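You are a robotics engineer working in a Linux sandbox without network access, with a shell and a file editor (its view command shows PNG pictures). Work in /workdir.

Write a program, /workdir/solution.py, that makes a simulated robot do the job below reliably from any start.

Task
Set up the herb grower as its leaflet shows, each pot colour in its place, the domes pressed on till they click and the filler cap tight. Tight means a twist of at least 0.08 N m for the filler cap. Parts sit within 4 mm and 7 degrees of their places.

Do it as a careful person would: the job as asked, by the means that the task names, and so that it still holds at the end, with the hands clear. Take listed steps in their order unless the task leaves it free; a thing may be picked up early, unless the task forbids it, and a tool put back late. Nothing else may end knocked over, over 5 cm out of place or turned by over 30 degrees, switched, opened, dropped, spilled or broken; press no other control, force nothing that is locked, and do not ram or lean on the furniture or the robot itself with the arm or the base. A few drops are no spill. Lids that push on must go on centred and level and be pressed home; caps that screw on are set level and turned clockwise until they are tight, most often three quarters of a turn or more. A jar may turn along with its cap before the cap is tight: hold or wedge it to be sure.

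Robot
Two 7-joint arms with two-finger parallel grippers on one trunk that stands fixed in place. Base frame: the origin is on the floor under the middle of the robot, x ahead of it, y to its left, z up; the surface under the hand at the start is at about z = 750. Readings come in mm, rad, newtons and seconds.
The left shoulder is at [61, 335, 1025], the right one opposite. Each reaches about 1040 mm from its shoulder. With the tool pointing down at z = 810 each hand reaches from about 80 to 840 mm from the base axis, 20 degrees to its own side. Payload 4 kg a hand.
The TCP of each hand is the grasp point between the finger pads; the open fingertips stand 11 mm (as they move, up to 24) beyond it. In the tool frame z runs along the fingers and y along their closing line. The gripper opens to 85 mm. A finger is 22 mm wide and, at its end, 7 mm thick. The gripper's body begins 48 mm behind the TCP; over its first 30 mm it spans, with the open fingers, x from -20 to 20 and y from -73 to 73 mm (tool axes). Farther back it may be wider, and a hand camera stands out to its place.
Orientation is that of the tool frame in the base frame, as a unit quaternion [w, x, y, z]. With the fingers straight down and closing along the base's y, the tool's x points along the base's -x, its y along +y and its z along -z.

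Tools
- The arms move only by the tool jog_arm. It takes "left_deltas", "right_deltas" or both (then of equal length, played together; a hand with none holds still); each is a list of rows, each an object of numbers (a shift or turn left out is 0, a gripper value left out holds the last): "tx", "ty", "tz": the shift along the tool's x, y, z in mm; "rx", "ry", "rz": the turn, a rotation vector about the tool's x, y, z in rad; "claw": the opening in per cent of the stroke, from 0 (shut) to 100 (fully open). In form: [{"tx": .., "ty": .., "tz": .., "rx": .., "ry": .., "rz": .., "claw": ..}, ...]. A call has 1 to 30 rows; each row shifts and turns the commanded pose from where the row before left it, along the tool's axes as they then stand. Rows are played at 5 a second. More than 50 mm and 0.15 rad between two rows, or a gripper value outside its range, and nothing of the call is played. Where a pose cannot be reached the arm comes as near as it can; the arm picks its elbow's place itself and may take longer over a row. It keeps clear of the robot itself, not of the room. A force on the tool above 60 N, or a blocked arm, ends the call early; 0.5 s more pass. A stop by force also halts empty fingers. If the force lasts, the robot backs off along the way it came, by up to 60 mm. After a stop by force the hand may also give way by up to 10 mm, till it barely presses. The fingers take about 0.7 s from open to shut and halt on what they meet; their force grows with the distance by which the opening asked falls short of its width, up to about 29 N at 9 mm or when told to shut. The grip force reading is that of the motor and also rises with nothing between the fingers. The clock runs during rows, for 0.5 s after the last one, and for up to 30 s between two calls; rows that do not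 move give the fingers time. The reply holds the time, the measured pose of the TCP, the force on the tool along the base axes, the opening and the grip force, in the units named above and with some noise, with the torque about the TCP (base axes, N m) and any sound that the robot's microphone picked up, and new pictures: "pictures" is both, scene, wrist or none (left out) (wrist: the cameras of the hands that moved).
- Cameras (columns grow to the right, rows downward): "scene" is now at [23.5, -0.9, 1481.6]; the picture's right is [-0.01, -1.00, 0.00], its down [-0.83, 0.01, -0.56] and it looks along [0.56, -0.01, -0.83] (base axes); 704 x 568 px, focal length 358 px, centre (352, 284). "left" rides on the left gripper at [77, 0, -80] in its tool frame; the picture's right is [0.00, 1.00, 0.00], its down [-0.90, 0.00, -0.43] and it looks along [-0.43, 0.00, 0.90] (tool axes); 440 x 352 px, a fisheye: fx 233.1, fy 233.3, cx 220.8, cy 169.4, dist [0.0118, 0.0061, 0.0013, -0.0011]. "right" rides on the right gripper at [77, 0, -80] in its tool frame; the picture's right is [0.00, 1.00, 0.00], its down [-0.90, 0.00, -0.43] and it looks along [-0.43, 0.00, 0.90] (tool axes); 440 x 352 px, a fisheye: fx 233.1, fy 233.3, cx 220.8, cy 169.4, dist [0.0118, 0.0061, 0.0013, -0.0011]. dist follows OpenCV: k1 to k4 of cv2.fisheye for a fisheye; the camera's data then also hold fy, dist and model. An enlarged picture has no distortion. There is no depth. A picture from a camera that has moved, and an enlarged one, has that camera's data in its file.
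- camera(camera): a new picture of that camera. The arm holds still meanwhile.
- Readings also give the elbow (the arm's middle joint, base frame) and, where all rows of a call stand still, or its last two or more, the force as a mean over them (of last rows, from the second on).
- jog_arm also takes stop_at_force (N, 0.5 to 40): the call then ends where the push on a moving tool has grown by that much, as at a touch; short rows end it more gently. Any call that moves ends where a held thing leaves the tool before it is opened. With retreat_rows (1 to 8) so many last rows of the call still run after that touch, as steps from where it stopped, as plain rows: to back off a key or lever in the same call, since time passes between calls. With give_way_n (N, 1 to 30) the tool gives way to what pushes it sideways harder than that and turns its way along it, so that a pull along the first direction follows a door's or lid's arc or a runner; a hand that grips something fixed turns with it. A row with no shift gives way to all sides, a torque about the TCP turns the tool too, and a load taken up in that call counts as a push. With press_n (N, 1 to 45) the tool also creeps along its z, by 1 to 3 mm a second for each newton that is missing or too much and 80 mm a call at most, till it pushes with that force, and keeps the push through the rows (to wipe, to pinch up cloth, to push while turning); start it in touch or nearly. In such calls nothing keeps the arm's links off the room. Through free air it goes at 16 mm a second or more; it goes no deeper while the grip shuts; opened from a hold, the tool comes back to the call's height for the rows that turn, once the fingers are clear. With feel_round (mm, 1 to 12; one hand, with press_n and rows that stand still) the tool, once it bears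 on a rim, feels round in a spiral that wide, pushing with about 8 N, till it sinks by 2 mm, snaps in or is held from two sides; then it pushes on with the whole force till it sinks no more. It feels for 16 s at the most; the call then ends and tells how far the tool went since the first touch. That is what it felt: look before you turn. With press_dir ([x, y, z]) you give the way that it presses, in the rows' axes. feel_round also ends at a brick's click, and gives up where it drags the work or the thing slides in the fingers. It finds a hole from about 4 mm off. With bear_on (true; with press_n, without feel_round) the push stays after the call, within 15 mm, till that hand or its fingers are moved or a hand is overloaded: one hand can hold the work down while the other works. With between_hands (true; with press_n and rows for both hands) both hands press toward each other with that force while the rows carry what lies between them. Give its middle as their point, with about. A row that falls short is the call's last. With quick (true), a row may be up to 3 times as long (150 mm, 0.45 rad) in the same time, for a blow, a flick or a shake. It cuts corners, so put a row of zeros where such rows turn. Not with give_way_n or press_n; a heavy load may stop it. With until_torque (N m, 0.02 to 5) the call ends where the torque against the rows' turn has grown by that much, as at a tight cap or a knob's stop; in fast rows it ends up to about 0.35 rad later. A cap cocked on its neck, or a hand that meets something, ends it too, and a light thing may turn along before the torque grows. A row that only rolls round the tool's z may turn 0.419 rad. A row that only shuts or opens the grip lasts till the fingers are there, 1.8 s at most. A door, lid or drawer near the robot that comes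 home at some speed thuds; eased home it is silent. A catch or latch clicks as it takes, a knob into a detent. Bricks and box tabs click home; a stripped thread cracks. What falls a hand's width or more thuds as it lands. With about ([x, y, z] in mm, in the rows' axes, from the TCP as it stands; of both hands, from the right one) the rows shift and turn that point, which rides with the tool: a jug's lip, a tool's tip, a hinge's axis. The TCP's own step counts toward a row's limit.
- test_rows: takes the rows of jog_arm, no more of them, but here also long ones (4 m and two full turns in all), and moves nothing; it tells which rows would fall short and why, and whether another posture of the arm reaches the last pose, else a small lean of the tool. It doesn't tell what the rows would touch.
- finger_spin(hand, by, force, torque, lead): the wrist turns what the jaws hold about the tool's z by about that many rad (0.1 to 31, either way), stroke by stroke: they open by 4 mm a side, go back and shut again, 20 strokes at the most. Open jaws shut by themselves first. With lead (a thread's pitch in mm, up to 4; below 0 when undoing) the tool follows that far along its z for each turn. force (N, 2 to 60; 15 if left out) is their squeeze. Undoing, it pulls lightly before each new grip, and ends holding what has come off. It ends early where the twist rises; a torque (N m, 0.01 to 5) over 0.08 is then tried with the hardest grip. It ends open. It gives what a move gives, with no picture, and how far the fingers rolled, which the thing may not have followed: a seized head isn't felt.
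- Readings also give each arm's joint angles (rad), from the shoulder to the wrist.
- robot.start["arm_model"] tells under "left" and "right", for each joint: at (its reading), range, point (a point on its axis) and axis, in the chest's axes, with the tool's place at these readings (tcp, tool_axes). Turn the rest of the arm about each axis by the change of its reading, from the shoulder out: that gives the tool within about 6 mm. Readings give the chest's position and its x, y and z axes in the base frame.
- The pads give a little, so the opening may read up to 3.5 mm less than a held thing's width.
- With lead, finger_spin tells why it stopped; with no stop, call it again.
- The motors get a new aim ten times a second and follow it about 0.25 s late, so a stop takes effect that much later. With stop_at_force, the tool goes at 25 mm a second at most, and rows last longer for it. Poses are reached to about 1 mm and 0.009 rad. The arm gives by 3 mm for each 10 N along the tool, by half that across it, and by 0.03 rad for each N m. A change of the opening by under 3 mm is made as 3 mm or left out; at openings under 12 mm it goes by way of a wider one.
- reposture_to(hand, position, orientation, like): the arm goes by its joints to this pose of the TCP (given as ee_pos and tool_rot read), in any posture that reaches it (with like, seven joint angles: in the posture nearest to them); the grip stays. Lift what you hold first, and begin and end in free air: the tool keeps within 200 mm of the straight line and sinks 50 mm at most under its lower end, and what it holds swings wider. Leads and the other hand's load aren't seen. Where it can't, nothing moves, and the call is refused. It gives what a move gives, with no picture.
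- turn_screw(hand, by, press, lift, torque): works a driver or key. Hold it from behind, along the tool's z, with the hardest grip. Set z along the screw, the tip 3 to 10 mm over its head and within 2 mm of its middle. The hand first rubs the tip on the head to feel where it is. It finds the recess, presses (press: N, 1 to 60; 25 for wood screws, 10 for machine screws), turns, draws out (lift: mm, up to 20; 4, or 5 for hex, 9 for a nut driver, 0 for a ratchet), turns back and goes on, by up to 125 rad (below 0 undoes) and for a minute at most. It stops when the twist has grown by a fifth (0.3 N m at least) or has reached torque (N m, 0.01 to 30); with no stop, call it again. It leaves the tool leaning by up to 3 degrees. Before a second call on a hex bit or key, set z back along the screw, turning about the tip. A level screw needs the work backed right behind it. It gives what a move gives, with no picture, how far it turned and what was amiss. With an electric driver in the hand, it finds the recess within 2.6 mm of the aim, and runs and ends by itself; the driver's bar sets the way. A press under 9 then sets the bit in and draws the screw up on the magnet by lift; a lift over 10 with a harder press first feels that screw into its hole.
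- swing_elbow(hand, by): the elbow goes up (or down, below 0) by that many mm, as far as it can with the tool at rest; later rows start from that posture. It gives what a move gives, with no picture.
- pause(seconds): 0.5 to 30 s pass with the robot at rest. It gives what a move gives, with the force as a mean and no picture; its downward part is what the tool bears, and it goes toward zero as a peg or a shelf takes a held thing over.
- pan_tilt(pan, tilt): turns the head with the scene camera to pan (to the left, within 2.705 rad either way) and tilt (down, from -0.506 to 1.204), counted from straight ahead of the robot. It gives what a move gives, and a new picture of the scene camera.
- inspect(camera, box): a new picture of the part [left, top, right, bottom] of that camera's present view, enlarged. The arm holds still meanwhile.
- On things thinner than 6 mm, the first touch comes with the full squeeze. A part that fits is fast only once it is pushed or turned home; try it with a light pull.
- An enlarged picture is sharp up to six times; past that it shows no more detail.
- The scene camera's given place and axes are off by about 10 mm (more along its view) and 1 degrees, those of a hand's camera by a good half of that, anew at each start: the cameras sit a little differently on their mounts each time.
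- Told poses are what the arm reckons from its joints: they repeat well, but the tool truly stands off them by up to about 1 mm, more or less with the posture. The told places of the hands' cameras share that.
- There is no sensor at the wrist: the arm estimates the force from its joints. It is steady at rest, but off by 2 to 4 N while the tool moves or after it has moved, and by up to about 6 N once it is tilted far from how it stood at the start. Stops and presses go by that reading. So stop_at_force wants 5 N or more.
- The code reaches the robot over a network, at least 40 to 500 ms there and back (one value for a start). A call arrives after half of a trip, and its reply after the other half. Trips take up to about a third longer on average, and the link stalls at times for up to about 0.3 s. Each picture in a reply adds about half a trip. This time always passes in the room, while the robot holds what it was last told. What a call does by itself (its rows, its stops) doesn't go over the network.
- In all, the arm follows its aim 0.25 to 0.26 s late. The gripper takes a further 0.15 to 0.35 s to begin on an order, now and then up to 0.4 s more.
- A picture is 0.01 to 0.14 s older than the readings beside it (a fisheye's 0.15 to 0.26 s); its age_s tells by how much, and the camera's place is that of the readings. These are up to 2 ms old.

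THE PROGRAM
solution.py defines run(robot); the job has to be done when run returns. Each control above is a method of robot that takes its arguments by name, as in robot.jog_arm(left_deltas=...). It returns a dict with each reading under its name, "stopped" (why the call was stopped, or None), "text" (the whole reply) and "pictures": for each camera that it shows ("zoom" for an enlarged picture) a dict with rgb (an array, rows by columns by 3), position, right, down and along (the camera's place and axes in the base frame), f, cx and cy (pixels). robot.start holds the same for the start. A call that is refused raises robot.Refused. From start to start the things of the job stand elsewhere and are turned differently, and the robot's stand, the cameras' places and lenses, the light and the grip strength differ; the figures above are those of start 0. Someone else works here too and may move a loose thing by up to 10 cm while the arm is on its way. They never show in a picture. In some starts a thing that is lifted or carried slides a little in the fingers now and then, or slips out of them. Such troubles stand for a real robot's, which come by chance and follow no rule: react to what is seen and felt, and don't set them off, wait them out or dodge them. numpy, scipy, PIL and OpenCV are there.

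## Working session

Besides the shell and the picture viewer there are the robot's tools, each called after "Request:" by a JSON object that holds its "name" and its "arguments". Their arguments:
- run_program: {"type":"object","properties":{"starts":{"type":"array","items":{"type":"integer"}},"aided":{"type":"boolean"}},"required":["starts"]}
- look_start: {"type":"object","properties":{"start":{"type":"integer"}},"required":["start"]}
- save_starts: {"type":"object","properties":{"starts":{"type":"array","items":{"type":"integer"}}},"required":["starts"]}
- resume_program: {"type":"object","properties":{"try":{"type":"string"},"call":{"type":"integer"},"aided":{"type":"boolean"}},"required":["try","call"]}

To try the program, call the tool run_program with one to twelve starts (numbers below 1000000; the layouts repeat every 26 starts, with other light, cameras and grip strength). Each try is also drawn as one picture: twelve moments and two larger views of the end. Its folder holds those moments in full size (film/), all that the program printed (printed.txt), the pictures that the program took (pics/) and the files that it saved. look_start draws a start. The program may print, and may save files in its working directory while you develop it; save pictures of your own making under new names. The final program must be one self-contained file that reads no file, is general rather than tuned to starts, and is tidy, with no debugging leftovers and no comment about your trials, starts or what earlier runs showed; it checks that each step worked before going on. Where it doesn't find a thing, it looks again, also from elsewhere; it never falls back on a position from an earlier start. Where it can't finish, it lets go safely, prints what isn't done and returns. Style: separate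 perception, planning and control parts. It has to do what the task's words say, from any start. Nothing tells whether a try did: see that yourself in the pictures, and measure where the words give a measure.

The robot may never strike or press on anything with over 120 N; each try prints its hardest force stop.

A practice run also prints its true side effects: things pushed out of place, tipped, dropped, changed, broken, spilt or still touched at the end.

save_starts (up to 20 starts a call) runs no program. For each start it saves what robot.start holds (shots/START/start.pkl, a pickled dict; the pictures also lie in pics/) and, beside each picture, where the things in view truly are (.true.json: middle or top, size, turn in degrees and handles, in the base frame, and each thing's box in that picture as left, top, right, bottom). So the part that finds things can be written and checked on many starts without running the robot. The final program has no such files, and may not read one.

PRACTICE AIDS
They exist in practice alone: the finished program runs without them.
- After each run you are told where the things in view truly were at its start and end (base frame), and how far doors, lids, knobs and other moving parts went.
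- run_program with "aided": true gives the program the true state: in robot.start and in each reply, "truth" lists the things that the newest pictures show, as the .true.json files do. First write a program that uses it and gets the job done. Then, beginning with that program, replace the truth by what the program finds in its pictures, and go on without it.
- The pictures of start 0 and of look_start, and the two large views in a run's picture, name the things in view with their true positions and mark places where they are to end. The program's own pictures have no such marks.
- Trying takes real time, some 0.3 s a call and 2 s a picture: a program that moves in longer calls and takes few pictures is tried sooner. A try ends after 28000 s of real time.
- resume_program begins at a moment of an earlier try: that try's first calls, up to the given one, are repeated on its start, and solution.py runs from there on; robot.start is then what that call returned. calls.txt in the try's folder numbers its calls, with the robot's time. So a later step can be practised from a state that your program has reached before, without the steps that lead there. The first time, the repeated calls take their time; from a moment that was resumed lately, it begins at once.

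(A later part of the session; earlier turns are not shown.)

```bash
cd /workdir; sed -n 400,760p dev/p2_perception.py
```

```text
        if kind.size < 100:
            like = cv2.morphologyEx(like, cv2.MORPH_CLOSE, disc(2.5 * scale))
        self.like = self._shrunk(like, 0)
        self.known = self._shrunk((~(view.blind | view.cover(covers, 2))).astype(np.float32), 0)
        self.like *= self.known

    def _shrunk(self, image, outside):
        small = cv2.resize(image, None, fx=self.shrink, fy=self.shrink, interpolation=cv2.INTER_AREA)
        return cv2.copyMakeBorder(small, *[self.border] * 4, cv2.BORDER_CONSTANT, value=outside)

    def _project(self, points):
        return (self.view.project(points) + 0.5) * self.shrink - 0.5 + self.border

    def _unproject(self, pixel, z):
        return self.view.unproject((pixel - self.border + 0.5) / self.shrink - 0.5, z)

    def _silhouette(self, pose):
        """The part's mask, and the pixel at which that mask begins."""
        marks = [self._project(patch) for patch in self.kind.patches(pose)]
        corner = np.floor(np.vstack(marks).min(0)).astype(int) - 5
        size = np.minimum(np.ceil(np.vstack(marks).max(0)).astype(int) + 6 - corner, 400)
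        mask = np.zeros(size[::-1], np.uint8)
        for mark in marks:
            fill(mask, mark - corner)
        for upper, _ in self.kind.holes:
            fill(mask, self._project(pose(upper)) - corner, 0)
        return mask, corner

    def _match(self, pose, reach):
        """Slides the silhouette by up to `reach` pixels; gives the best score and the pose there."""
        mask, corner = self._silhouette(pose)
        low = np.maximum(corner - reach, 0)
        high = np.minimum(corner + mask.shape[::-1] + reach, self.like.shape[::-1])
        if np.any(high - low < mask.shape[::-1]) or not mask.any():
            return 0.0, pose
        window = np.s_[low[1]:high[1], low[0]:high[0]]
        like, unknown = self.like[window], 1 - self.known[window]
        inner = mask.astype(np.float32)
        ring = cv2.dilate(inner, disc(4)) - inner
        scores = (cv2.matchTemplate(like + 0.5 * unknown, inner / inner.sum(), cv2.TM_CCORR)
                  - cv2.matchTemplate(like + 0.1 * unknown, ring / ring.sum(), cv2.TM_CCORR))
        _, score, _, at = cv2.minMaxLoc(scores)
        middle = np.vstack(self.kind.patches(pose)).mean(0)
        return score, pose.shifted(self._unproject(self._project(middle) + low + at - corner, middle[2]) - middle)

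    def _candidates(self, pixel, attitude):
        steps = 1 if self.kind.is_round and abs(attitude[2, 2]) > 0.9 else 24 if self.kind.is_round else 90
        for yaw in np.arange(steps) * 2 * np.pi / steps:
            pose = resting(self.kind, attitude, yaw, (0, 0), self.floor)
            middle = np.vstack(self.kind.patches(pose)).mean(0)
            yield pose.shifted(self._unproject(pixel, middle[2]) - middle)

    def _best(self, pixel, reach):
        best = (0.0, None)
        for rank, attitude in enumerate(self.kind.rests):
            _, pose = max((self._match(pose, reach) for pose in self._candidates(pixel, attitude)), key=lambda m: m[0])
            score, pose = self._match(pose, 3)
            best = max(best, (score - 0.03 * bool(rank), pose), key=lambda m: m[0])
            if best[0] > 0.85:
                break
        return best

    def find(self):
        """The parts of this kind that the view shows."""
        things = []
        count, labels, stats, _ = cv2.connectedComponentsWithStats((self.like > 0.5).astype(np.uint8))
        for label in range(1, count):
            for _ in range(3):
                pixels = np.argwhere((labels == label) & (self.like > 0.5))[:, ::-1]
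                if len(pixels) < 20:
                    break
                area = self._silhouette(next(self._candidates(pixels.mean(0), self.kind.rests[0])))[0].sum()
                if not 0.3 < len(pixels) / max(area, 1) < 5:
                    break
                reach = int(max(5, np.ptp(pixels, axis=0).max() * (0.2 if len(pixels) < 1.3 * area else 0.5)))
                score, pose = self._best(pixels.mean(0), reach)
                if score < 0.45:
                    break
                things.append(Thing(self.kind, pose, score))
                used = np.zeros(self.like.shape, np.uint8)
                for mark in self.kind.marks:
                    fill(used, self._project(pose(mark)))
                used = cv2.dilate(used, disc(1)) > 0
                self.like[used], self.known[used] = 0, 0
        return things


def colour_match(view, thing, covers):
    """How much more a part's silhouette has of the part's colour than the ring around it."""
    inner = view.cover(thing.kind.patches(thing.pose))
    inner &= ~view.cover([thing.pose(upper) for upper, _ in thing.kind.holes])
    ring = view.cover(thing.solids(), 6 * view.scale(thing.middle)) & ~view.cover(thing.solids(), 1)
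    clear = ~view.blind & ~view.cover(solids_of(covers))
    like = view.likeness(thing.kind.colour)
    inside, around = (like[mask & clear].sum() / max(10, np.sum(mask & clear)) for mask in (inner, ring))
    return inside - 0.7 * around


def shows_peat(view, pot):
    """Whether the bare top of a plug shows in a pot."""
    spot = view.cover([pot.pose(lathe([(10, POT_FLOOR + PLUG.height)]))])
    return view.likeness('peat')[spot].sum() > 0.25 * spot.sum()


# ---- The tank, and the cameras' mounts as measured on it --------------------------------------

def tank_rim(view, near, reach, yaws):
    """The tank within `reach` of a place, by the thin light line of its rim; None if it doesn't show.

    Its rim is sought at several heights, since the camera may be nearer or farther than it is told to be.
    """
    cell, best = 1.5, (0.2, None)
    steps = np.arange(-reach - 150, reach + 150, cell)
    xs, ys = np.meshgrid(near[0] + steps, near[1] + steps)
    for floor in TABLE + np.arange(-21, 22, 7 if reach < 100 else 14):
        pixels = view.project(np.stack([xs, ys, np.full_like(xs, floor + TANK_RIM)], -1))
        light = sample(np.log(view.rgb[..., 2] + 6), pixels)
        line = ramp(cv2.morphologyEx(light, cv2.MORPH_TOPHAT, disc(4)), 0.02, 0.12) * view.holds(pixels)
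        line = cv2.GaussianBlur((line * sample(view.likeness('grey'), pixels)).astype(np.float32), (0, 0), 1.2)
        for yaw in yaws:
            template = np.zeros((200, 200), np.float32)
            corners = flat_pose(0, 0, 0, yaw)(plate((-73.2, 73.2), (-118.2, 118.2), 0))[[0, 1, 3, 2], :2] / cell + 100
            cv2.polylines(template, [np.round(corners).astype(np.int32)], True, 1.0)
            _, score, _, at = cv2.minMaxLoc(cv2.matchTemplate(line, template / template.sum(), cv2.TM_CCORR))
            if score > best[0]:
                best = (score, Thing(TANK, flat_pose(xs[0, at[0] + 100], ys[at[1] + 100, 0], floor, yaw), score))
    return best[1]


def sight_tank(view, near, reach, yaws):
    """The tank as one view shows it, scored by how well its shape fits; None if it doesn't show."""
    seen = tank_rim(view, near, reach, yaws)
    if seen:
        seen.pose, seen.score = fit([view], seen, (5, 5, 10, 0.015, 0.015, 0.02), 5.0)
    return seen if seen and seen.score > 0.75 else None


def find_tank(views):
    """The tank as the best of some views from above shows it; None if none does."""
    tanks = filter(None, (sight_tank(view, view.eye().p, 260, np.arange(-30, 31, 2) * DEG) for view in views))
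    tank = max(tanks, key=lambda thing: thing.score, default=None)
    return tank and Thing(TANK, flat_pose(*tank.pose.p[:2], TABLE, bearing(tank.pose.R[:, 0])))


def solve_mounts(edges, tank):
    """Sets the tank's pose and the cameras' mounts to suit its edges in some views, each a little off by itself."""
    cameras = list({e.view.camera.name: e.view.camera for e in edges}.values())
    sigma = np.r_[30, 30, 0.3, 0.05, np.tile(np.repeat([6, 0.012], 3), len(cameras)),
                  np.tile(np.repeat([0.7, 0.0014], 3), len(edges))]

    def posed(x):
        return tank.pose.moved(np.r_[x[:3], 0, 0, x[3]], tank.pose.p)

    def misses(x):
        pose, mounts = posed(x), x[4:].reshape(-1, 6)
        return np.concatenate([e.misses(pose, mounts[cameras.index(e.view.camera)] + own)
                               for e, own in zip(edges, mounts[len(cameras):])])

    x = np.zeros(len(sigma))
    for tolerance in (100, 3, 1):
        x = robust_solve(misses, x, sigma, tolerance)
    tank.pose = posed(x)
    for camera, mount in zip(cameras, x[4:].reshape(-1, 6)):
        camera.mount = mount


def calibrate(views, tank):
    """Learns the tank's pose and the mounts of the cameras from some views; gives the views that bear them out."""
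    yaws = bearing(tank.pose.R[:, 0]) + np.arange(-3, 3.1, 1.5) * DEG
    sightings = [(view, sight_tank(view, tank.middle, 40, yaws)) for view in views]
    edges = [Edges(view, TANK, seen.pose, (), 2.0) for view, seen in sightings if seen]
    for _ in range(2):
        if edges:
            solve_mounts(edges, tank)
        fits = [(view, *fit([view], tank, (3, 3, 3, 0.01, 0.01, 0.02))) for view in views if share_shown(view, tank) > 0.4]
        edges = [Edges(view, TANK, pose, (), 2.0) for view, pose, quality in fits
                 if quality > 0.75 and length(pose(TANK.middle) - tank.middle) < 6]
    return [e.view for e in edges]


# ---- What is on the table ------------------------------------------------------------------

CELL, MAP_CORNER, MAP_SHAPE = 2.0, np.array([100.0, -900.0]), (520, 900)
SURE = 0.62                                     # the score from which a sighting is trusted
TALLEST = 330.0                                 # the height taken for what no view sees past


def overlap(a, b):
    """Whether two things would have to share the same room."""
    if RACK in (a.kind, b.kind) and (a.kind.is_round or b.kind.is_round):
        return False
    if length(a.middle - b.middle) > 0.7 * (a.kind.size + b.kind.size):
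        return False
    return any(other.depth_of(np.vstack([thing.pose(thing.kind.skin)] + [s.mean(0) for s in thing.solids()])).max() > 2.2
               for thing, other in ((a, b), (b, a)))


def paint(things, grow=0):
    """A map of the table with the height of some things."""
    heights = np.full(MAP_SHAPE, TABLE, np.float32)
    for solid in sorted(solids_of(things), key=lambda solid: solid[:, 2].max()):
        fill(heights, (solid[:, :2] - MAP_CORNER)[:, ::-1] / CELL, float(solid[:, 2].max()))
    return cv2.dilate(heights, disc(grow / CELL)) if grow else heights


class Bench:
    """What is known of the table: the grower so far, the loose parts, and the heights of all else."""

    def __init__(self, tank):
        self.tank = tank
        self.built = [tank]
        self.loose = []
        self.doubts = []                        # the sightings that a close look did not bear out
        self.clutter = np.full(MAP_SHAPE, TABLE, np.float32)

    def things(self, but=None):
        return [thing for thing in self.built + self.loose if thing is not but]

    def credit(self, thing):
        return thing.score - 0.15 * sum(doubt.kind is thing.kind and length(doubt.middle - thing.middle) < 40
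                                        for doubt in self.doubts)

    def parts(self, kind):
        """The loose parts of a kind; of more sightings than the kit has parts, the surest ones."""
        left = kind.count - sum(thing.kind is kind for thing in self.built)
        seen = [thing for thing in self.loose if thing.kind is kind and self.credit(thing) > 0.42]
        return sorted(seen, key=self.credit, reverse=True)[:left]

    def accounts_for_all(self, held):
        """Whether the place of every part is known, but for one of this kind in the hand."""
        kinds = [thing.kind for thing in self.built] + [held]
        return all(kinds.count(kind) + len(self.parts(kind)) >= kind.count for kind in KINDS if kind is not RACK)

    def move_grower(self, old, new):
        """Slides and turns the whole grower on the table, such that one of its parts goes from one pose to another."""
        twist = np.r_[(new.p - old.p)[:2], 0, 0, 0, bearing(new.R @ old.R[0])]
        for thing in self.built:
            thing.pose = thing.pose.moved(twist, old.p)

    def track_grower(self, view, added=(), far=False):
        """Follows the grower, with some parts just added, to where a view shows it; tells whether it does show it."""
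        things = [*self.built, *added]
        base, covers = things[:2][-1], things[2:]
        thing = Thing(base.kind.seated, base.pose)
        if far:
            pose, quality = seek(view, thing, 112, 4, np.arange(-30, 31, 2) * DEG, covers)
        else:
            pose, quality = fit([view], thing, (2, 2, 0, 0, 0, 0.01), 4.0, covers=covers)
        if quality > 0.7:
            self.move_grower(base.pose, pose)
        return quality > 0.7

    def floor(self, thing):
        """The height of what a thing stands on."""
        if thing.bottom > TABLE + TANK_RIM:
            return self.built[:2][-1].pose.p[2] + DECK_TOP
        for rack in self.parts(RACK):
            if thing.kind.is_round and rack.depth_of(np.r_[thing.middle[:2], TABLE + RACK_PLATE / 2]) > 0:
                return TABLE + RACK_PLATE
        return TABLE

    def _judge(self, views, thing, shown=0.7):
        """Fits a thing anew to the views that show it well, and scores it; None if there are none."""
        views = [view for view in views if share_shown(view, thing, self.built) > shown]
        if not views:
            return None
        pose, edges = fit_resting(views, thing, 5.0, self.built)
        thing = Thing(thing.kind, pose)
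        beside = [other for other in self.built if other.top > thing.middle[2]]
        colour = np.mean([colour_match(view, thing, beside) for view in views])
        thing.score = (edges + colour) / 2 - 0.06 * (abs(thing.pose.R[2] - thing.kind.rests[0][2]).max() > 0.3)
        return thing

    def _recheck(self, views, thing):
        """A known thing as some views show it now; a glimpse at the border only tells that it is still there."""
        seen = self._judge(views, thing)
        central = any(view.holds(view.project(thing.middle), 0.2 * view.shape[0]) for view in views)
        return seen if seen and (central or seen.score < 0.4) else thing

    def notice(self, views):
        """Brings the loose things up to date with what some views show."""
        covers = solids_of(self.built)
        for kind in KINDS:
            if sum(thing.kind is kind for thing in self.built) == kind.count:
                continue
            sightings = [self._recheck(views, thing) for thing in self.loose if thing.kind is kind]
            for view in views:
                for thing in Finder(view, kind, TABLE, covers).find():
                    if not any(other.score > 0.7 and length(thing.middle - other.middle) < 8 for other in sightings):
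                        thing.pose = thing.pose.shifted(Z * (self.floor(thing) - TABLE))
                        sightings += filter(None, [self._judge(views, thing)])
            others = [thing for thing in self.loose if thing.kind is not kind]
            self.loose = []
            for thing in sorted(others + sightings, key=lambda thing: -thing.score):
                if thing.score > 0.5 and thing.middle[0] > 260 and not any(overlap(thing, other) for other in self.things()):
                    self.loose.append(thing)
        self.clutter[paint(self.sure_things(), 12) > TABLE] = TABLE

    def _rests_near(self, thing):
        """The ways for a round part to rest flat on what is under it that are near to its pose."""
        axis, floor = thing.pose.R[:, 2], self.floor(thing)
        return [Thing(thing.kind, resting(thing.kind, rest, bearing(axis), thing.middle, floor))
                for rest in thing.kind.rests[:2] + [turn(Y * np.pi)]
                if abs(angle_between(axis, Z) - angle_between(rest[:, 2], Z)) < 15 * DEG and thing.bottom < floor + 10]

    def _is_propped(self, thing):
        """Whether something known touches a part from the side or from below, so that it may well be askew."""
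        points = thing.pose(thing.kind.skin)
        touched = any(-3 < other.depth_of(points).max() < 4 for other in self.things() if other.kind is not thing.kind
                      or length(other.middle - thing.middle) > 20)
        return touched and thing.bottom > TABLE - 3

    def study(self, views, thing):
        """Replaces a round part by what views from several sides show of it; gives None if they don't bear it out."""
        kind, options = thing.kind, []
        self.loose = [other for other in self.loose if other is not thing]
        free = [Thing(kind, pose) for pose in fit_free(views, thing, self.built)]
        flat = [rest for guess in free + [thing] for rest in self._rests_near(guess)]
        askew = [guess for guess in free if self._is_propped(guess) or abs(guess.bottom - TABLE) < 3]
        for guess in flat + askew:
            seen = self._judge(views, guess, 0.4)
            if seen and not any(length(seen.middle - other.middle) < 15 for other in self.built):
                options.append((seen.score - (0 if guess in flat else 0.04 if self._is_propped(guess) else 0.12), seen))
        merit, seen = max(options, key=lambda option: option[0], default=(0, None))
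        if merit < SURE - 0.04:
            self.doubts.append(thing)
            return None
        self.loose = [other for other in self.loose if other.score > 0.8 and other.kind is not kind
                      or not overlap(seen, other)] + [seen]
        return seen

    def sure_things(self):
        return self.built + [thing for kind in KINDS for thing in self.parts(kind) if thing.score > SURE]

    def carve(self, views):
        """Maps the unknown things: they stand where no view sees the table, as high as no view sees past them."""
        known = solids_of(self.sure_things())
        cells = np.stack(np.meshgrid(*(np.arange(1, n, 2) for n in MAP_SHAPE), indexing='ij'), -1) * CELL + MAP_CORNER
        heights, seen = np.full(cells.shape[:2], TALLEST, np.float32), np.zeros(cells.shape[:2], bool)
        for view in views:
            other = ~((view.likeness('wood') > 0.4) | view.cover(known, 5))
            other = cv2.morphologyEx(other.astype(np.uint8), cv2.MORPH_OPEN, disc(2))
            other = cv2.morphologyEx(other, cv2.MORPH_CLOSE, disc(10)).astype(np.float32)
            blind = view.blind.astype(np.float32)
            for height in (0, 160, 200, 240, 280):
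                pixels = view.project(np.dstack([cells, np.full(heights.shape, TABLE + max(height, 4))]))
                shown = view.holds(pixels) & (sample(blind, pixels) < 0.5)
                heights[shown & (sample(other, pixels) < 0.5) & (heights > height)] = height
                seen |= shown & (height == 0)
        table = np.zeros(heights.shape, np.uint8)
        fill(table, np.argwhere(cv2.erode((heights == 0).astype(np.uint8), disc(4)))[:, ::-1])
        heights[~(seen & (table > 0)) & (cells[..., 0] < self.tank.middle[0] + 200)] = 0
        heights = cv2.morphologyEx(heights, cv2.MORPH_OPEN, disc(1))
        self.clutter = TABLE + cv2.resize(heights, MAP_SHAPE[::-1], interpolation=cv2.INTER_NEAREST)
```

```bash
cd /workdir; cat dev/p3_planning.py
```

```text
# ======================================================================================
# Planning
# ======================================================================================

SHOULDER = np.array([60.0, 330.0, 1025.0])      # the left one; the right arm is the left one's mirror image
UPPER_ARM, FOREARM, WRIST_TO_TCP = 420.8, 314.4, 309.5
JOINT_LIMITS = np.array([3.05, 2.2, 3.05, 2.53, 3.05, 2.04, 3.05])
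DOWN = np.diag([1.0, -1.0, -1.0])
TILTS = np.arange(-60, 61, 5) * DEG
CRAMPED = 30.0                                  # the cost of reaching into room that no view has shown to be free


def pointing(yaw, tilt=0.0):
    """A tool orientation with the camera toward `yaw`, and the fingers swung from straight down toward it."""
    return turn(Z * yaw) @ turn(-Y * tilt) @ DOWN


def posture(side, pose):
    """The joint angles for a tool pose with the elbow up and a little out, and the wrist's place from the shoulder."""
    mirror = np.array([1, side, 1])
    R = pose.R * mirror * mirror[:, None]
    wrist = pose.p * mirror - WRIST_TO_TCP * R[:, 2] - SHOULDER
    span, line = min(length(wrist), UPPER_ARM + FOREARM - 1), unit(wrist)
    along = (span ** 2 + UPPER_ARM ** 2 - FOREARM ** 2) / (2 * span)
    up = turn(-line * 20 * DEG) @ unit(Z - line * line[2])
    elbow = line * along + up * np.sqrt(max(0.0, UPPER_ARM ** 2 - along ** 2))
    q1, q2 = -bearing(elbow), angle_between(elbow, Z)
    upper = turn(-Z * q1) @ turn(Y * q2)
    forearm = upper.T @ (line * span - elbow)
    q3, q4 = bearing(forearm), angle_between(forearm, Z)
    rest = (upper @ turn(Z * q3) @ turn(Y * q4)).T @ R @ np.diag([-1, -1, 1])
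    return np.array([q1, q2, q3, q4, bearing(rest[:, 2]), angle_between(rest[:, 2], Z),
                     np.arctan2(rest[2, 1], -rest[2, 0])]), wrist


def strain(side, pose):
    """How awkward a tool pose is for an arm; infinite out of its reach."""
    joints, wrist = posture(side, pose)
    span, spare = length(wrist), (JOINT_LIMITS - abs(joints))[[1, 3, 5, 6]]
    if span > 712 or spare.min() < 0.08 or wrist[0] < 90:
        return np.inf
    return float(1.5 * ramp(span, 660, 712) + ramp(spare, 0.5, 0.08).sum() + ramp(wrist[0], 220, 90)
                 + 0.6 * ramp(abs(joints[4]), 1.2, 2.4) + 0.6 * ramp(joints[5], 0.5, 0.1)
                 + 0.1 * abs(joints[6]) + ramp(-wrist[1], 200, 700))


class Relief:
    """The heights of what the hand has to keep clear of."""

    def __init__(self, bench, but=None):
        self._things = paint(bench.things(but))
        self._all = np.maximum(self._things, bench.clutter)
        self._grown = {}

    def depth(self, points, margin, clutter=True):
        """How far some points have to rise to be above all that is within `margin` of them sideways."""
        if (margin, clutter) not in self._grown:
            self._grown[margin, clutter] = cv2.dilate(self._all if clutter else self._things, disc(margin / CELL))
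        cells = np.clip(np.round((points[:, :2] - MAP_CORNER) / CELL).astype(int), 0, np.array(MAP_SHAPE) - 1)
        return float((self._grown[margin, clutter][cells[:, 0], cells[:, 1]] - points[:, 2]).max())

    def crowding(self, points):
        """The cost of the hand's being this near to things; infinite where it would touch a known one."""
        if self.depth(points, 2, clutter=False) > 0:
            return np.inf
        return float(sum(weight * ramp(self.depth(points, margin), 0, 6)
                         for margin, weight in ((2, CRAMPED), (6, 2), (14, 0.7))))


# ---- Grasps ----------------------------------------------------------------------------

def grasps(thing, grips):
    """The tool poses at which a part can be taken where it lies, each with its grip."""
    axis = thing.pose.R[:, 2]
    for grip in grips:
        point = thing.pose(grip.point)
        if point[2] < thing.middle[2] - 13:
            continue
        if grip.axis is None and abs(axis[2]) > 0.99:
            yaws = np.arange(0, 360, 15) * DEG
        else:
            closing = np.cross(axis, Z) if grip.axis is None else thing.pose.R @ grip.axis
            yaws = bearing(closing) + np.array([-np.pi, np.pi]) / 2
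        lowest = max(point[2] - grip.depth, thing.bottom + 1.5)
        for yaw in yaws:
            for tilt in TILTS:
                R = pointing(yaw, tilt)
                tip = point + 10 * R[:, 2]
                tip[2] = lowest + 11 * abs(np.sin(tilt))
                yield grip, Pose(tip - tip_reach(grip.width) * R[:, 2], R)


def sight_cost(tool, kind, tip):
    """The cost of a held part's tip being hard to see: behind the fingers, out of the picture, or seen end on."""
    eye = tool @ CAMERA
    _, down, ahead = eye.inverse()(tip)
    below = np.arctan2(down, ahead)
    return float(6 * ramp(below, 18 * DEG, 28 * DEG) + 4 * ramp(-below, 26 * DEG, 40 * DEG)
                 + (kind.height / 110) ** 4 * ramp(angle_between(eye.p - tip, Z), 20 * DEG, 8 * DEG))


def lean(tool):
    return angle_between(tool.R[:, 2], -Z)


def spin(side, tool):
    """How far the hand is turned about its fingers from having its camera on the side away from the shoulder."""
    camera = turn_onto(tool.R[:, 2], -Z) @ tool.R[:, 0]
    return wrap(bearing(camera) - bearing(tool.p - SHOULDER * (1, side, 1)))


class Plan:
    """How one hand takes a part and brings it to a seat."""

    def __init__(self, side, grip, pick, gap, origin, seat, symmetry, drop, cost):
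        self.side, self.grip, self.pick, self.seat = side, grip, pick, seat
        self.origin = origin                    # the pose in which the part lies
        self.gap = gap                          # the opening on the way down to the part
        self.symmetry = symmetry                # which of the part's equivalent poses it ends in
        self.drop = drop                        # how far above its seat it is let go
        self.cost = cost


RELEASE = 11.0                                  # how much wider than a part the fingers open to leave it


def plan_picks(thing, grips, relief, sides=(1, -1), failed=()):
    """The ways to take a part, as (cost, side, grip, tool pose, opening), the best first."""
    picks = []
    for grip, tool in grasps(thing, grips):
        strains = {side: strain(side, tool) for side in sides}
        if min(strains.values()) == np.inf:
            continue
        gaps = [min(STROKE, grip.width + spare) for spare in (26, 12)]
        crowding, gap = min((relief.crowding(tool(hand_skin(gap, grip.width))) + extra, gap)
                            for gap, extra in zip(gaps, (0, 0.4)))
        for side in sides:
            if crowding + strains[side] < np.inf:
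                cost = (strains[side] + strain(side, tool.shifted(Z * 90))) / 2 + crowding
                off_middle = abs(tool.R[:, 0] @ (thing.pose(grip.point) - thing.middle))
                cost += 3 * sum(side == plan.side and length(tool.p - plan.pick.p) < 25
                                and length(turn_vector(tool.R @ plan.pick.R.T)) < 35 * DEG for plan in failed)
                picks.append((cost + 1.2 * lean(tool) + off_middle / 60, side, grip, tool, gap))
    return sorted((pick for pick in picks if pick[0] < np.inf), key=lambda pick: pick[0])


def placing_cost(side, grip, tool, seat, relief):
    """The cost of bringing a part to its seat with the tool ending thus, and the height to let it go at."""
    hover = tool.shifted(Z * (seat.entry + 25))
    cost = (strain(side, tool) + strain(side, hover)) / 2
    if cost == np.inf or seat.push and (not grip.firm or seat.kind is CAP and lean(tool) > 3 * DEG):
        return np.inf, 0.0
    points = tool(hand_skin(grip.width + RELEASE, grip.width))
    drop = max(0.0, relief.depth(points, 2, clutter=False) + (1.5 if seat.drop else 0.01))
    if drop > seat.drop + 0.5:
        return np.inf, 0.0
    if seat.carrier:
        cost += sight_cost(tool, seat.kind, seat.pose.p)
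    return cost + relief.crowding(points + Z * drop) + 0.03 * drop, drop


def plan_move(thing, seat, picks, relief):
    """The best of some picks from which a part can be brought to a seat; None if there is none."""
    best, placings = None, {}
    for pick_cost, side, grip, pick, gap in picks:
        if best and pick_cost >= best.cost:
            break
        hold = thing.pose.inverse() @ pick
        for symmetry in thing.kind.symmetries:
            tool = seat.pose @ symmetry @ hold
            if lean(tool) > 66 * DEG:
                continue
            key = (side, grip, tuple(np.round(tool.p)), tuple(np.round(tool.R, 1).flat))
            if key not in placings:
                placings[key] = placing_cost(side, grip, tool, seat, relief)
            cost, drop = placings[key]
            cost += pick_cost + 0.6 * lean(tool) + 0.1 * abs(spin(side, tool) - spin(side, pick))
            if cost < (best.cost if best else np.inf):
                best = Plan(side, grip, pick, gap, thing.pose, seat, symmetry, drop, cost)
    return best


def free_spots(thing, attitude, relief, middle_y):
    """Roomy poses on the near part of the table to put a part down in, the handiest first."""
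    kind, spots = thing.kind, []
    for yaw in [0.0] if kind.is_round and attitude[2, 2] > 0.9 else np.arange(0, 360, 30) * DEG:
        for x in np.arange(380, 701, 40):
            for y in np.arange(-400, 401, 40) + middle_y:
                pose = resting(kind, attitude, yaw, (x, y), TABLE)
                points = pose(kind.skin) * (1, 1, 0) + Z * (TABLE + 1)
                if points[:, 0].min() > 340 and abs(points[:, 1] - middle_y).max() < 440 and relief.depth(points, 14) < 0:
                    spots.append((length(thing.middle[:2] - (x, y)) + 250 * (relief.depth(points, 40) > 0), pose))
    return [pose for _, pose in sorted(spots, key=lambda spot: spot[0])]


def plan_detour(thing, attitude, seat, picks, relief, middle_y):
    """The best way to put a part down in an attitude, for a second grasp to take it on: its total cost, and its plan."""
    best, tried = (np.inf, None), []
    for pose in free_spots(thing, attitude, relief, middle_y):
        if any(length(pose.p - other.p) < 110 and np.allclose(pose.R, other.R) for other in tried):
            continue
        tried.append(pose)
        first = plan_move(thing, Seat(thing.kind, None, pose, drop=0 if attitude is thing.kind.rests[0] else 15),
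                          picks, relief)
        if first:
            moved = Thing(thing.kind, pose)
            second = plan_move(moved, seat, plan_picks(moved, moved.kind.grips, relief), relief)
            best = min(best, (first.cost / 2 + (second.cost if second else 15) + 1, first), key=lambda way: way[0])
        if best[0] < 3 + len(tried) * (0.7 if thing.kind.is_round else 0.1) or len(tried) > (70 if best[1] else 24):
            break
    return best


def plan_part(thing, seat, bench, put_down_before, failed, sides=(1, -1)):
    """A plan that brings a part to its seat, or else to a spot where it lies better; None if there is none."""
    kind, relief, best = thing.kind, Relief(bench, but=thing), (np.inf, None)
    for grips in (kind.grips, kind.spare_grips):
        picks = plan_picks(thing, grips, Relief(bench), sides, failed)
        direct = plan_move(thing, seat, picks, relief)
        if direct and direct.cost < (CRAMPED if put_down_before else 4.5):
            return direct
        if direct and direct.cost < best[0]:
            best = direct.cost, direct
        for attitude in kind.rests[:2]:
            if picks and picks[0][0] / 2 + 2 < best[0]:
                best = min(best, plan_detour(thing, attitude, seat, picks, relief, bench.tank.middle[1]),
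                           key=lambda way: way[0])
            if best[0] < 9:
                return best[1]
    return best[1]


# ---- Routes ----------------------------------------------------------------------------

CRUISE = TABLE + 95                             # an empty hand keeps above any part, known or not


def turned_between(side, start, goal, share):
    """The orientation part way between two tool poses, such that the wrist never turns the wrong way round."""
    swings = [turn_onto(-Z, pose.R[:, 2]) for pose in (start, goal)]
    yaws = [spin(side, pose) + bearing(pose.p - SHOULDER * (1, side, 1)) for pose in (start, goal)]
    swing = turn((1 - share) * turn_vector(swings[0]) + share * turn_vector(swings[1]))
    return swing @ pointing((1 - share) * yaws[0] + share * yaws[1])


def track(side, start, goal, vias):
    """Tool poses from start to goal by way of some places; the tool turns on the longest leg."""
    corners = [start.p[:2], *vias, goal.p[:2]]
    legs = [length(b - a) for a, b in zip(corners, corners[1:])]
    turning = abs(spin(side, goal) - spin(side, start)) + angle_between(start.R[:, 2], goal.R[:, 2])
    poses, longest = [start], int(np.argmax(legs))
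    for index, (a, b) in enumerate(zip(corners, corners[1:])):
        steps = int(np.ceil(max(legs[index] / 20, turning / 0.15 if index == longest else 0, 0.1)))
        for share in np.arange(1, steps + 1) / steps:
            R = turned_between(side, start, goal, share if index == longest else float(index > longest))
            poses.append(Pose((*(a + share * (b - a)), 0), R))
    return poses


def arch(heights):
    """The lowest course over some heights that rises and falls only once, and not too steeply."""
    steps = abs(np.arange(len(heights)) - np.arange(len(heights))[:, None])
    heights = (heights - 30 * np.maximum(steps - 1, 0)).max(1)
    return np.minimum(np.maximum.accumulate(heights), np.maximum.accumulate(heights[::-1])[::-1])


def plan_route(side, start, goal, points, relief, low=False):
    """Tool poses that lead up, across and down, with the points of the hand and its load clear of everything.

    A low route follows what is on the table, so that a load has not far to fall.
    """
    routes = []
    for limit in (np.inf, 680, 560):
        vias = [np.array([limit, end.p[1]]) for end in (start, goal) if end.p[0] > limit + 20]
        if limit < np.inf and not vias:
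            continue
        poses = track(side, start, goal, vias)
        needed = 20 + np.array([pose.p[2] + relief.depth(pose(points), 14, clutter=min(
            length((pose.p - end.p)[:2]) for end in (start, goal)) > 30) for pose in poses])
        if low:
            heights = arch(np.r_[start.p[2], needed, goal.p[2]])[1:-1]
        else:
            cruise = CRUISE - min((points @ pose.R[2]).min() for pose in poses) if len(poses) > 4 else 0
            heights = np.linspace(*(max(end.p[2], cruise, *needed) for end in (start, goal)), len(poses))
        poses = [Pose((*pose.p[:2], z), pose.R) for pose, z in zip(poses, heights)]
        cost = heights.mean() + 3 * len(poses) + 100 * sum(strain(side, pose) == np.inf for pose in poses)
        routes.append((cost, poses + [goal]))
    return min(routes, key=lambda route: route[0])[1]


def hover_pose(goal, load, seat, points, relief):
    """A tool pose over a seat, drawn back from the camera's side until the seat shows past the held part."""
    mouth = seat.pose.p + lathe([(20, seat.entry)], sides=12)
    back = -unit(goal.R[:, 0] * (1, 1, 0))
    for shift in (0, 15, 30, 45) if seat.mouth else (0,):
        rise = max(relief.depth(goal(points) + back * share * shift, 4) for share in (0, 0.5, 1))
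        by = Z * max(seat.entry + 25, rise + 14) + back * shift
        if Thing(load.kind, load.pose.shifted(by)).hides((goal.shifted(by) @ CAMERA).p, mouth).mean() < 0.45:
            break
    return goal.shifted(by)


def viewpoint(R, point, distance):
    """The tool pose of this orientation whose camera has a point straight ahead at this distance."""
    return Pose(point - R @ CAMERA((0, 0, distance)), R)


def plan_view(side, point, wanted, distance, bench, taken=()):
    """A safe tool pose in reach from which a point is in plain sight, in an orientation near the wanted one.

    It sees the point from another side than the views already taken.
    """
    relief, options = Relief(bench), []
    ring = point + lathe([(12, -8), (12, 12)], sides=6)
    covers = [thing for thing in bench.things() if 30 < length(thing.middle - point) < 200 and thing.top > point[2]]
    for R in [wanted] + [pointing(yaw * DEG, tilt * DEG) for yaw in range(0, 360, 30) for tilt in (0, 12, 25, 40, 55)]:
        pose = viewpoint(R, point, distance)
        rise = max(0.0, relief.depth(pose(hand_skin(STROKE, STROKE)), 14) + 20)
        pose = pose.shifted(Z * rise)
        cost = strain(side, pose) + length(turn_vector(R @ wanted.T)) + rise / 40
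        if cost < np.inf:
            eye = (pose @ CAMERA).p
            hidden = np.any([thing.hides(eye, ring) for thing in covers] + [np.zeros(len(ring))], axis=0).mean()
            cost += sum(4 * ramp(angle_between(eye - point, view.eye().p - point), 40 * DEG, 10 * DEG) for view in taken)
            options.append((cost + 6 * hidden + 3 * ramp(angle_between(eye - point, Z), 35 * DEG, 70 * DEG), pose))
    return min(options, key=lambda option: option[0], default=(0, None))[1]
```

```bash
cd /workdir; cat dev/p4_control.py; cat dev/hooks.py
```

```text
# ======================================================================================
# Control
# ======================================================================================

class Trouble(Exception):
    """Something did not go as planned."""


class OutOfReach(Trouble):
    """An arm cannot get to a pose."""


class Slipped(Trouble):
    """A part has left the fingers."""


class Hand:
    """One arm with its gripper and camera. Each move starts from the pose that was last read."""

    def __init__(self, robot, name):
        self.robot, self.name = robot, name
        self.side = 1 if name == 'left' else -1
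        self.lens = robot.start['pictures'][name]
        self.camera = Camera(name, self.lens['rgb'])
        self.kind = None                        # the kind of the part that it holds,
        self.hold = Pose()                      # that part's pose in the tool frame,
        self.grip = None                        # where it has hold of it,
        self.axes = np.eye(3)                   # and which ways were level and up as it took it
        self.sounds = ''                        # what has been heard since this was last emptied
        self.parked = False
        self._read(robot.start)

    def _read(self, reply):
        w, x, y, z = reply[self.name + '_tool_rot']
        self.pose = Pose(reply[self.name + '_ee_pos'], Rotation.from_quat([x, y, z, w]).as_matrix())
        self.gap = reply[self.name + '_finger_gap']
        self.force = np.array(reply[self.name + '_ft_force'])
        self.joints = np.array(reply[self.name + '_joint angles'])
        self.reply = reply
        return reply

    def _call(self, control, **arguments):
        try:
            reply = getattr(self.robot, control)(**arguments)
        except self.robot.Refused as refusal:
            raise Trouble(f'{control} was refused: {refusal}') from refusal
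        self.sounds += str(reply.get('heard', ''))
        return reply

    @property
    def load(self):
        return Thing(self.kind, self.pose @ self.hold)

    def points(self, gap):
        """Points on the hand, opened this far, and on what it holds, in the tool frame."""
        if self.kind:
            return np.vstack([hand_skin(self.grip.width, self.grip.width), self.hold(self.kind.skin)])
        gap = min(STROKE, 10 * np.ceil(gap / 10))
        return hand_skin(gap, gap)

    def _rows(self, poses, stride=None, swing=0.13):
        """The rows that lead through some poses, in steps of at most `stride` mm and `swing` rad if so asked."""
        if stride:
            poses = self._paced(poses, stride, swing)
        steps = [a.inverse() @ b for a, b in zip([self.pose] + poses, poses)]
        return [dict(zip(('tx', 'ty', 'tz', 'rx', 'ry', 'rz'), map(float, np.r_[step.p, turn_vector(step.R)])))
                for step in steps]

    def _paced(self, poses, stride, swing):
        poses = [self.pose] + poses
        twists = [np.r_[b.p - a.p, turn_vector(b.R @ a.R.T)] for a, b in zip(poses, poses[1:])]
        times = np.cumsum([0] + [max(length(t[:3]) / stride, length(t[3:]) / swing, 1e-6) for t in twists])
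        paced = []
        for time in np.linspace(0, times[-1], int(np.ceil(times[-1])) + 1)[1:]:
            leg = min(np.searchsorted(times, time), len(twists)) - 1
            share = (time - times[leg]) / (times[leg + 1] - times[leg])
            paced.append(poses[leg].moved(twists[leg] * share, poses[leg].p))
        return paced

    def _jog(self, rows, **options):
        """Plays rows; tells whether they were stopped early, and raises Slipped if the load is lost."""
        self.parked = False
        for first in range(0, len(rows), 30):
            reply = self._read(self._call('jog_arm', **{self.name + '_deltas': rows[first:first + 30]}, **options))
            if self.kind and (self.gap < 0.65 * self.grip.width or 'left the tool' in (reply['stopped'] or '')):
                name, self.kind = self.kind.name, None
                raise Slipped(f'the {name} left the fingers')
            if reply['stopped']:
                return True
        return False

    def reaches(self, poses):
        picked = [poses[i] for i in np.unique(np.linspace(0, len(poses) - 1, 30).round().astype(int))]
        return 'fall short' not in self._call('test_rows', **{self.name + '_deltas': self._rows(picked)})['text']

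    def follow(self, poses, gap=None):
        """Goes through some poses in free air and comes to rest, with the fingers at `gap` if it is given."""
        rows = self._rows(poses, 22 if self.kind else 45) + [{'tz': 0.0}] * 2
        if gap is not None:
            rows[0]['claw'] = 100 * gap / STROKE
        if self._jog(rows):
            raise Trouble(f'the {self.name} arm was stopped: {self.reply["stopped"]}')

    def rise(self, by):
        self.follow([self.pose.shifted(Z * by)])

    def feel_to(self, target, stride=4.0, expected=-np.inf):
        """Goes down to a pose unless it meets something on the way; tells whether it did.

        The force reading drifts, so a touch above the height at which one is expected has to be felt twice.
        """
        touch = np.inf
        for _ in range(5):
            over = Pose((*target.p[:2], max(target.p[2], self.pose.p[2] - 1)), target.R)
            if not self._jog(self._rows([over, target], stride), stop_at_force=7):
                return False
            if self.pose.p[2] < expected or self.pose.p[2] > touch - 1.5:
                break
            touch, stride = self.pose.p[2], min(stride, 2.5)
        return True

    def press(self, force, **options):
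        """Presses straight down with a force."""
        self._jog([{'tz': 0.0}] * 5, press_n=force, press_dir=list(self.pose.R.T @ -Z), **options)

    def relax(self):
        """Takes the push off what the hand bears on."""
        if self.force[2] > 8:
            self._jog(self._rows([self.pose.shifted(Z * (self.force[2] - 4) / 3.3)]) + [{'tz': 0.0}] * 2)

    def set_gap(self, gap):
        self._jog([{'claw': 100 * min(gap, STROKE) / STROKE}])

    def grasp(self, thing, grip):
        """Shuts the fingers on a part; tells whether they have got something as wide as it."""
        self.set_gap(0)
        if not 0.82 * grip.width < self.gap < grip.width + 3:
            return False
        self.kind, self.grip, self.hold = thing.kind, grip, self.pose.inverse() @ thing.pose
        self.hold.p[1] -= self.hold(grip.point)[1]
        up = unit(self.pose.R[2] * (1, 0, 1))
        self.axes = np.c_[np.cross(Y, up), Y, up]
        return True

    def release(self):
        self.kind = None
        self.set_gap(self.grip.width + RELEASE)

    def screw(self, by, torque):
        """Turns what it holds clockwise; gives how far it went, and whether the twist rose to this torque."""
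        self.kind = None
        reply = self._read(self._call('finger_spin', hand=self.name, by=by, force=25, torque=torque, lead=CAP_PITCH))
        return reply['fingers rolled'], 'twist' in (reply['stopped'] or '')

    def unscrew(self):
        """Turns what it holds anticlockwise until that has come off, and has hold of it again."""
        kind, self.kind = self.kind, None
        self._read(self._call('finger_spin', hand=self.name, by=-18, force=25, lead=-CAP_PITCH))
        self.set_gap(0)
        self.kind = kind

    def reposture(self, pose):
        """Goes to a pose high in free air by the joints, ending with the elbow up and the wrist unwound."""
        x, y, z, w = Rotation.from_matrix(pose.R).as_quat()
        self._read(self._call('reposture_to', hand=self.name, position=pose.p.tolist(), orientation=[w, x, y, z],
                              like=posture(self.side, pose)[0].tolist()))

    def _pixel(self, points):
        """Where some points are in the fisheye picture."""
        local = (self.pose @ CAMERA).inverse()(points)
        angle = np.arctan2(np.linalg.norm(local[:, :2], axis=1), local[:, 2])
        return unit(local[:, :2]) * angle[:, None] * self.lens['f'] + (self.lens['cx'], self.lens['cy'])

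    def look(self, points=None, half=120):
        """A view of some points, or else of the middle of the fisheye picture, `half` pixels to each side."""
        middle = np.array([self.lens['cx'], self.lens['cy']])
        if points is not None:
            pixels = np.clip(self._pixel(points), middle - (185, 168), middle + (185, 168))
            middle, half = (pixels.min(0) + pixels.max(0)) / 2, np.ptp(pixels, axis=0) / 2
        corners = np.r_[np.maximum(middle - half, 0), np.minimum(middle + half, self.lens['rgb'].shape[1::-1])]
        picture = self._call('inspect', camera=self.name, box=corners.tolist())['pictures']['zoom']
        return View(picture, self.camera, [self.pose(solid) for solid in finger_solids(self.gap)])


# ---------------- development hooks ----------------
import time as _time, os as _os, pickle as _pickle, traceback as _tb
np.set_printoptions(suppress=True, precision=2, linewidth=220)
_S = dict(t=0.0, n=0, truth=None, job=None)
def log(*a):
    with open('log.txt', 'a') as f: print('%6.1f' % _S['t'], *a, file=f)
_print = print
def print(*a, **k):
    if 'file' in k: return _print(*a, **k)
    log('>>', *a)
    if not str(a[0]).endswith('is in place.'): _print('%.0f' % _S['t'], *a)
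def _ps(p): return '%s r%s' % (p.p.round(1), np.degrees(turn_vector(p.R)).round(1))
def _tool(p):
    c = turn_onto(p.R[:, 2], -Z) @ p.R[:, 0]
    return '%s yaw %.0f tilt %.0f' % (p.p.round(1), np.degrees(bearing(c)), np.degrees(np.arcsin(p.R[2, 0])))
class _Robot:
    def __init__(s, r):
        s._r = r; s.start = r.start; s.Refused = r.Refused
        if globals().get('_STATE'):
            s.start = dict(r.pause(seconds=0.5)); s.start['pictures'] = {n: r.camera(camera=n)['pictures'][n] for n in ('left', 'right')}
    def __getattr__(s, name):
        f = getattr(s._r, name)
        def call(**kw):
            r = f(**kw); _S['n'] += 1
            _S['t'] = r.get('time_s', _S['t'])
            if _S['t'] > 1550 and not _S.get('over'): _S['over'] = 1; raise KeyError('dev time cap')
            if r.get('truth'): _S['truth'] = r['truth']
            h = kw.get('hand') or ('left' if 'left_deltas' in kw else 'right')
            if name == 'test_rows':
                if 'fall short' in r['text']: log('  #%d test_rows' % _S['n'], r['text'][:300])
            elif name != 'inspect':
                opt = {k: (np.round(v, 2).tolist() if not isinstance(v, str) else v) for k, v in kw.items() if 'deltas' not in k and k not in ('hand', 'press_dir', 'like', 'orientation')}
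                rows = kw.get(h + '_deltas', [])
                w, x, y, z = r[h + '_tool_rot']; P = Pose(r[h + '_ee_pos'], Rotation.from_quat([x, y, z, w]).as_matrix())
                known = ('stopped', 'text', 'pictures', 'time_s', 'truth', 'chest position', 'chest axes', 'head pan, tilt')
                extra = {k: v for k, v in r.items() if k not in known and not k.startswith(('left_', 'right_', 'left joints', 'right joints', 'stopped'))}
                log('  #%d' % _S['n'], name[:4], h[0], len(rows), opt or '', _tool(P), 'F', r[h + '_ft_force'], 'g', r[h + '_finger_gap'], 'q', np.round(r[h + '_joint angles'], 1), extra or '', r['stopped'] or '')
                if 'feel_round' in kw or name == 'finger_spin':
                    with open('texts.txt', 'a') as g: _print('#%d' % _S['n'], r['text'], file=g)
            return r
        return call
def draw(view, things, covers=(), k=1):
    im = cv2.resize(np.clip(view.rgb[..., ::-1], 0, 255).astype(np.uint8), None, fx=k, fy=k)
    for t, col in things:
        if share_shown(view, t) == 0: continue
        P, N = outline(view, t.kind, t.pose); P = t.pose(P); P = P[view.shows(P, [c for c in covers if c is not t])]
        for u, v in (view.project(P) + .5) * k - .5: cv2.circle(im, (int(round(u)), int(round(v))), 0, col, -1)
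        u, v = view.project(t.middle) * k
        if abs(u) < 5000 and abs(v) < 5000 and t.score != 1: cv2.putText(im, '%s%.2f' % (t.kind.name[:3], t.score), (int(u) + 10, int(v)), 0, .4, (255, 0, 0), 1)
    return im
_look = Hand.look
def _hlook(s, *a, **k):
    v = _look(s, *a, **k); v.n = _S['n']; v.truth = _S['truth']; v.drawn = []
    _os.makedirs('views', exist_ok=True)
    with open('views/%04d.pkl' % v.n, 'wb') as f:
        J = _S['job']; B = J.bench
        ser = lambda T: [(t.kind.name, t.pose.p, t.pose.R, t.score) for t in T]
        _pickle.dump(dict(jpg=cv2.imencode('.png', v.raw)[1], told=(v.told.p, v.told.R), f=v.f, centre=v.centre, name=s.name, wood=s.camera.wood, mount=s.camera.mount, fingers=v.fingers,
                          tool=(s.pose.p, s.pose.R), truth=v.truth, built=ser(B.built) if B else [], loose=ser(B.loose) if B else [], load=ser([s.load]) if s.kind else []), f)
    return v
Hand.look = _hlook
_vinit = View.__init__
def _vi(s, picture, *a): _vinit(s, picture, *a); s.raw = picture['rgb']
View.__init__ = _vi
def _true(view, thing, pose):
    T = [t for t in (getattr(view, 'truth', None) or []) if thing.kind.name.split()[-1] in t['name'] and 'centre' in t]
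    if not T: return ''
    m = pose(thing.kind.middle); t = min(T, key=lambda t: length(m - t['centre']))
    return 'true-err %s tilt %s yaw %s' % ((m - t['centre']).round(1), t['tilt'], t['yaw']) if length(m - t['centre']) < 30 else ''
_fit = fit; _quiet = [0]
def fit(views, thing, *a, **k):
    pose, q = _fit(views, thing, *a, **k)
    if not _quiet[0]:
        v = views[-1]
        log('    fit', v.n, thing.kind.name, 'q %.2f' % q, 'moved', (pose(thing.kind.middle) - thing.middle).round(1), np.degrees(turn_vector(pose.R @ thing.pose.R.T)).round(1), _true(v, thing, pose))
        v.drawn += [(Thing(thing.kind, pose), (255, 0, 255) if not v.drawn else (0, 255, 255))]
        _os.makedirs('ov', exist_ok=True); cv2.imwrite('ov/%04d.jpg' % v.n, draw(v, v.drawn, [c for c in k.get('covers', ()) if c.kind is not v.drawn[0][0].kind or len(v.drawn) == 1]))
    return pose, q
def _hush(f):
    def g(*a, **k):
        _quiet[0] += 1
        try: return f(*a, **k)
        finally: _quiet[0] -= 1
    return g
_cal = _hush(calibrate)
def calibrate(views, tank):
    r = _cal(views, tank); log('calibrated on', len(r), 'tank', _ps(tank.pose), {v.camera.name: (v.camera.mount * [1, 1, 1, 1e3, 1e3, 1e3]).round(1) for v in r}); return r
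_notice = _hush(Bench.notice)
def _n(s, views, *a, **k):
    t0 = _time.process_time(); r = _notice(s, views, *a, **k)
    _os.makedirs('ov', exist_ok=True)
    for v in views: cv2.imwrite('ov/%04d.jpg' % v.n, draw(v, [(t, (255, 0, 255)) for t in s.loose], s.built))
    T = [t for t in s.loose if len(views) > 1 or share_shown(views[0], t, s.built) > .7]
    log('    notice', [v.n for v in views], '%.1fs' % (_time.process_time() - t0), ('\n       ' if len(views) > 1 else '; ').join('%s %s %s%.2f' % (t.kind.name, t.middle.round(1), '' if t.upright else 'tilt %.0f ' % np.degrees(angle_between(t.pose.R[:, 2], Z)), t.score) for t in T))
    return r
Bench.notice = _n
_carve = Bench.carve
def _c(s, views):
    _carve(s, views); a = np.clip((s.clutter - TABLE) * .77, 0, 255).astype(np.uint8); b = np.clip((paint(s.things()) - TABLE > 0) * 80 + (paint(s.things()) - TABLE) * 2, 0, 255).astype(np.uint8)
    cv2.imwrite('map.png', np.dstack([np.where(a > 0, 120, 0).astype(np.uint8), b, a])[::-1, ::-1])
Bench.carve = _c
_plan = plan_part
def plan_part(thing, seat, *a, **k):
    t0 = _time.process_time(); p = _plan(thing, seat, *a, **k)
    log('  plan', thing.kind.name, thing.middle.round(1), '%.1fs' % (_time.process_time() - t0), 'NONE' if p is None else 'cost %.1f side %d pick %s gap %.0f drop %.1f -> %s %s' % (p.cost, p.side, _tool(p.pick), p.gap, p.drop, 'seat' if p.seat is seat else 'STOP', _tool(p.seat.pose @ p.symmetry @ thing.pose.inverse() @ p.pick)))
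    return p
_jinit = Job.__init__
_KN = {k.name: k for k in KINDS + [TANK]}
def _ji(s, robot):
    _S['job'] = s; _jinit(s, robot)
    if globals().get('_STATE'):
        import base64, zlib
        d = _pickle.loads(zlib.decompress(base64.b64decode(_STATE)))
        T = lambda L: [Thing(_KN[n], Pose(p, R), q) for n, p, R, q in L]
        built = T(d['built']); s.bench = Bench(built[0]); s.bench.built = built; s.bench.loose = T(d['loose']); s.bench.clutter = d['clutter']
        for seat, t in zip(s.seats, built): seat.part = t
        for h in s.hands.values(): h.camera.mount, h.camera.wood, h.parked = d['cams'][h.name]
        _S['n'] = d['n'] + 3
_mount = Job.mount
def _m(s, seat):
    ser = lambda T: [(t.kind.name, t.pose.p, t.pose.R, t.score) for t in T]
    _os.makedirs('states', exist_ok=True); import zlib
    with open('states/%04d.z' % _S['n'], 'wb') as f:
        f.write(zlib.compress(_pickle.dumps(dict(n=_S['n'], built=ser(s.bench.built), loose=ser(s.bench.loose), clutter=s.bench.clutter, cams={h.name: (h.camera.mount, h.camera.wood, h.parked) for h in s.hands.values()}))))
    log('== state', _S['n'], 'before', seat.kind.name, s.seats.index(seat))
    return _mount(s, seat)
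Job.mount = _m
Job.__init__ = _ji
_run = run
def run(robot):
    try: (globals().get('experiment') or _run)(_Robot(robot))
    except Exception:
        log(_tb.format_exc()); _print(_tb.format_exc()[-90:])
_study = _hush(Bench.study)
def _st(s, views, thing):
    t0 = _time.process_time(); r = _study(s, views, thing)
    _os.makedirs('ov', exist_ok=True)
    for v in views: cv2.imwrite('ov/%04d.jpg' % v.n, draw(v, [(r or thing, (255, 0, 255))], s.built))
    log('    study', [v.n for v in views], '%.1fs' % (_time.process_time() - t0), thing.kind.name, thing.middle.round(1), '->', r and '%s tilt %.0f bottom %.1f %.2f %s' % (r.middle.round(1), np.degrees(angle_between(r.pose.R[:, 2], Z)), r.bottom, r.score, _true(views[-1], r, r.pose)))
    return r
Bench.study = _st
```

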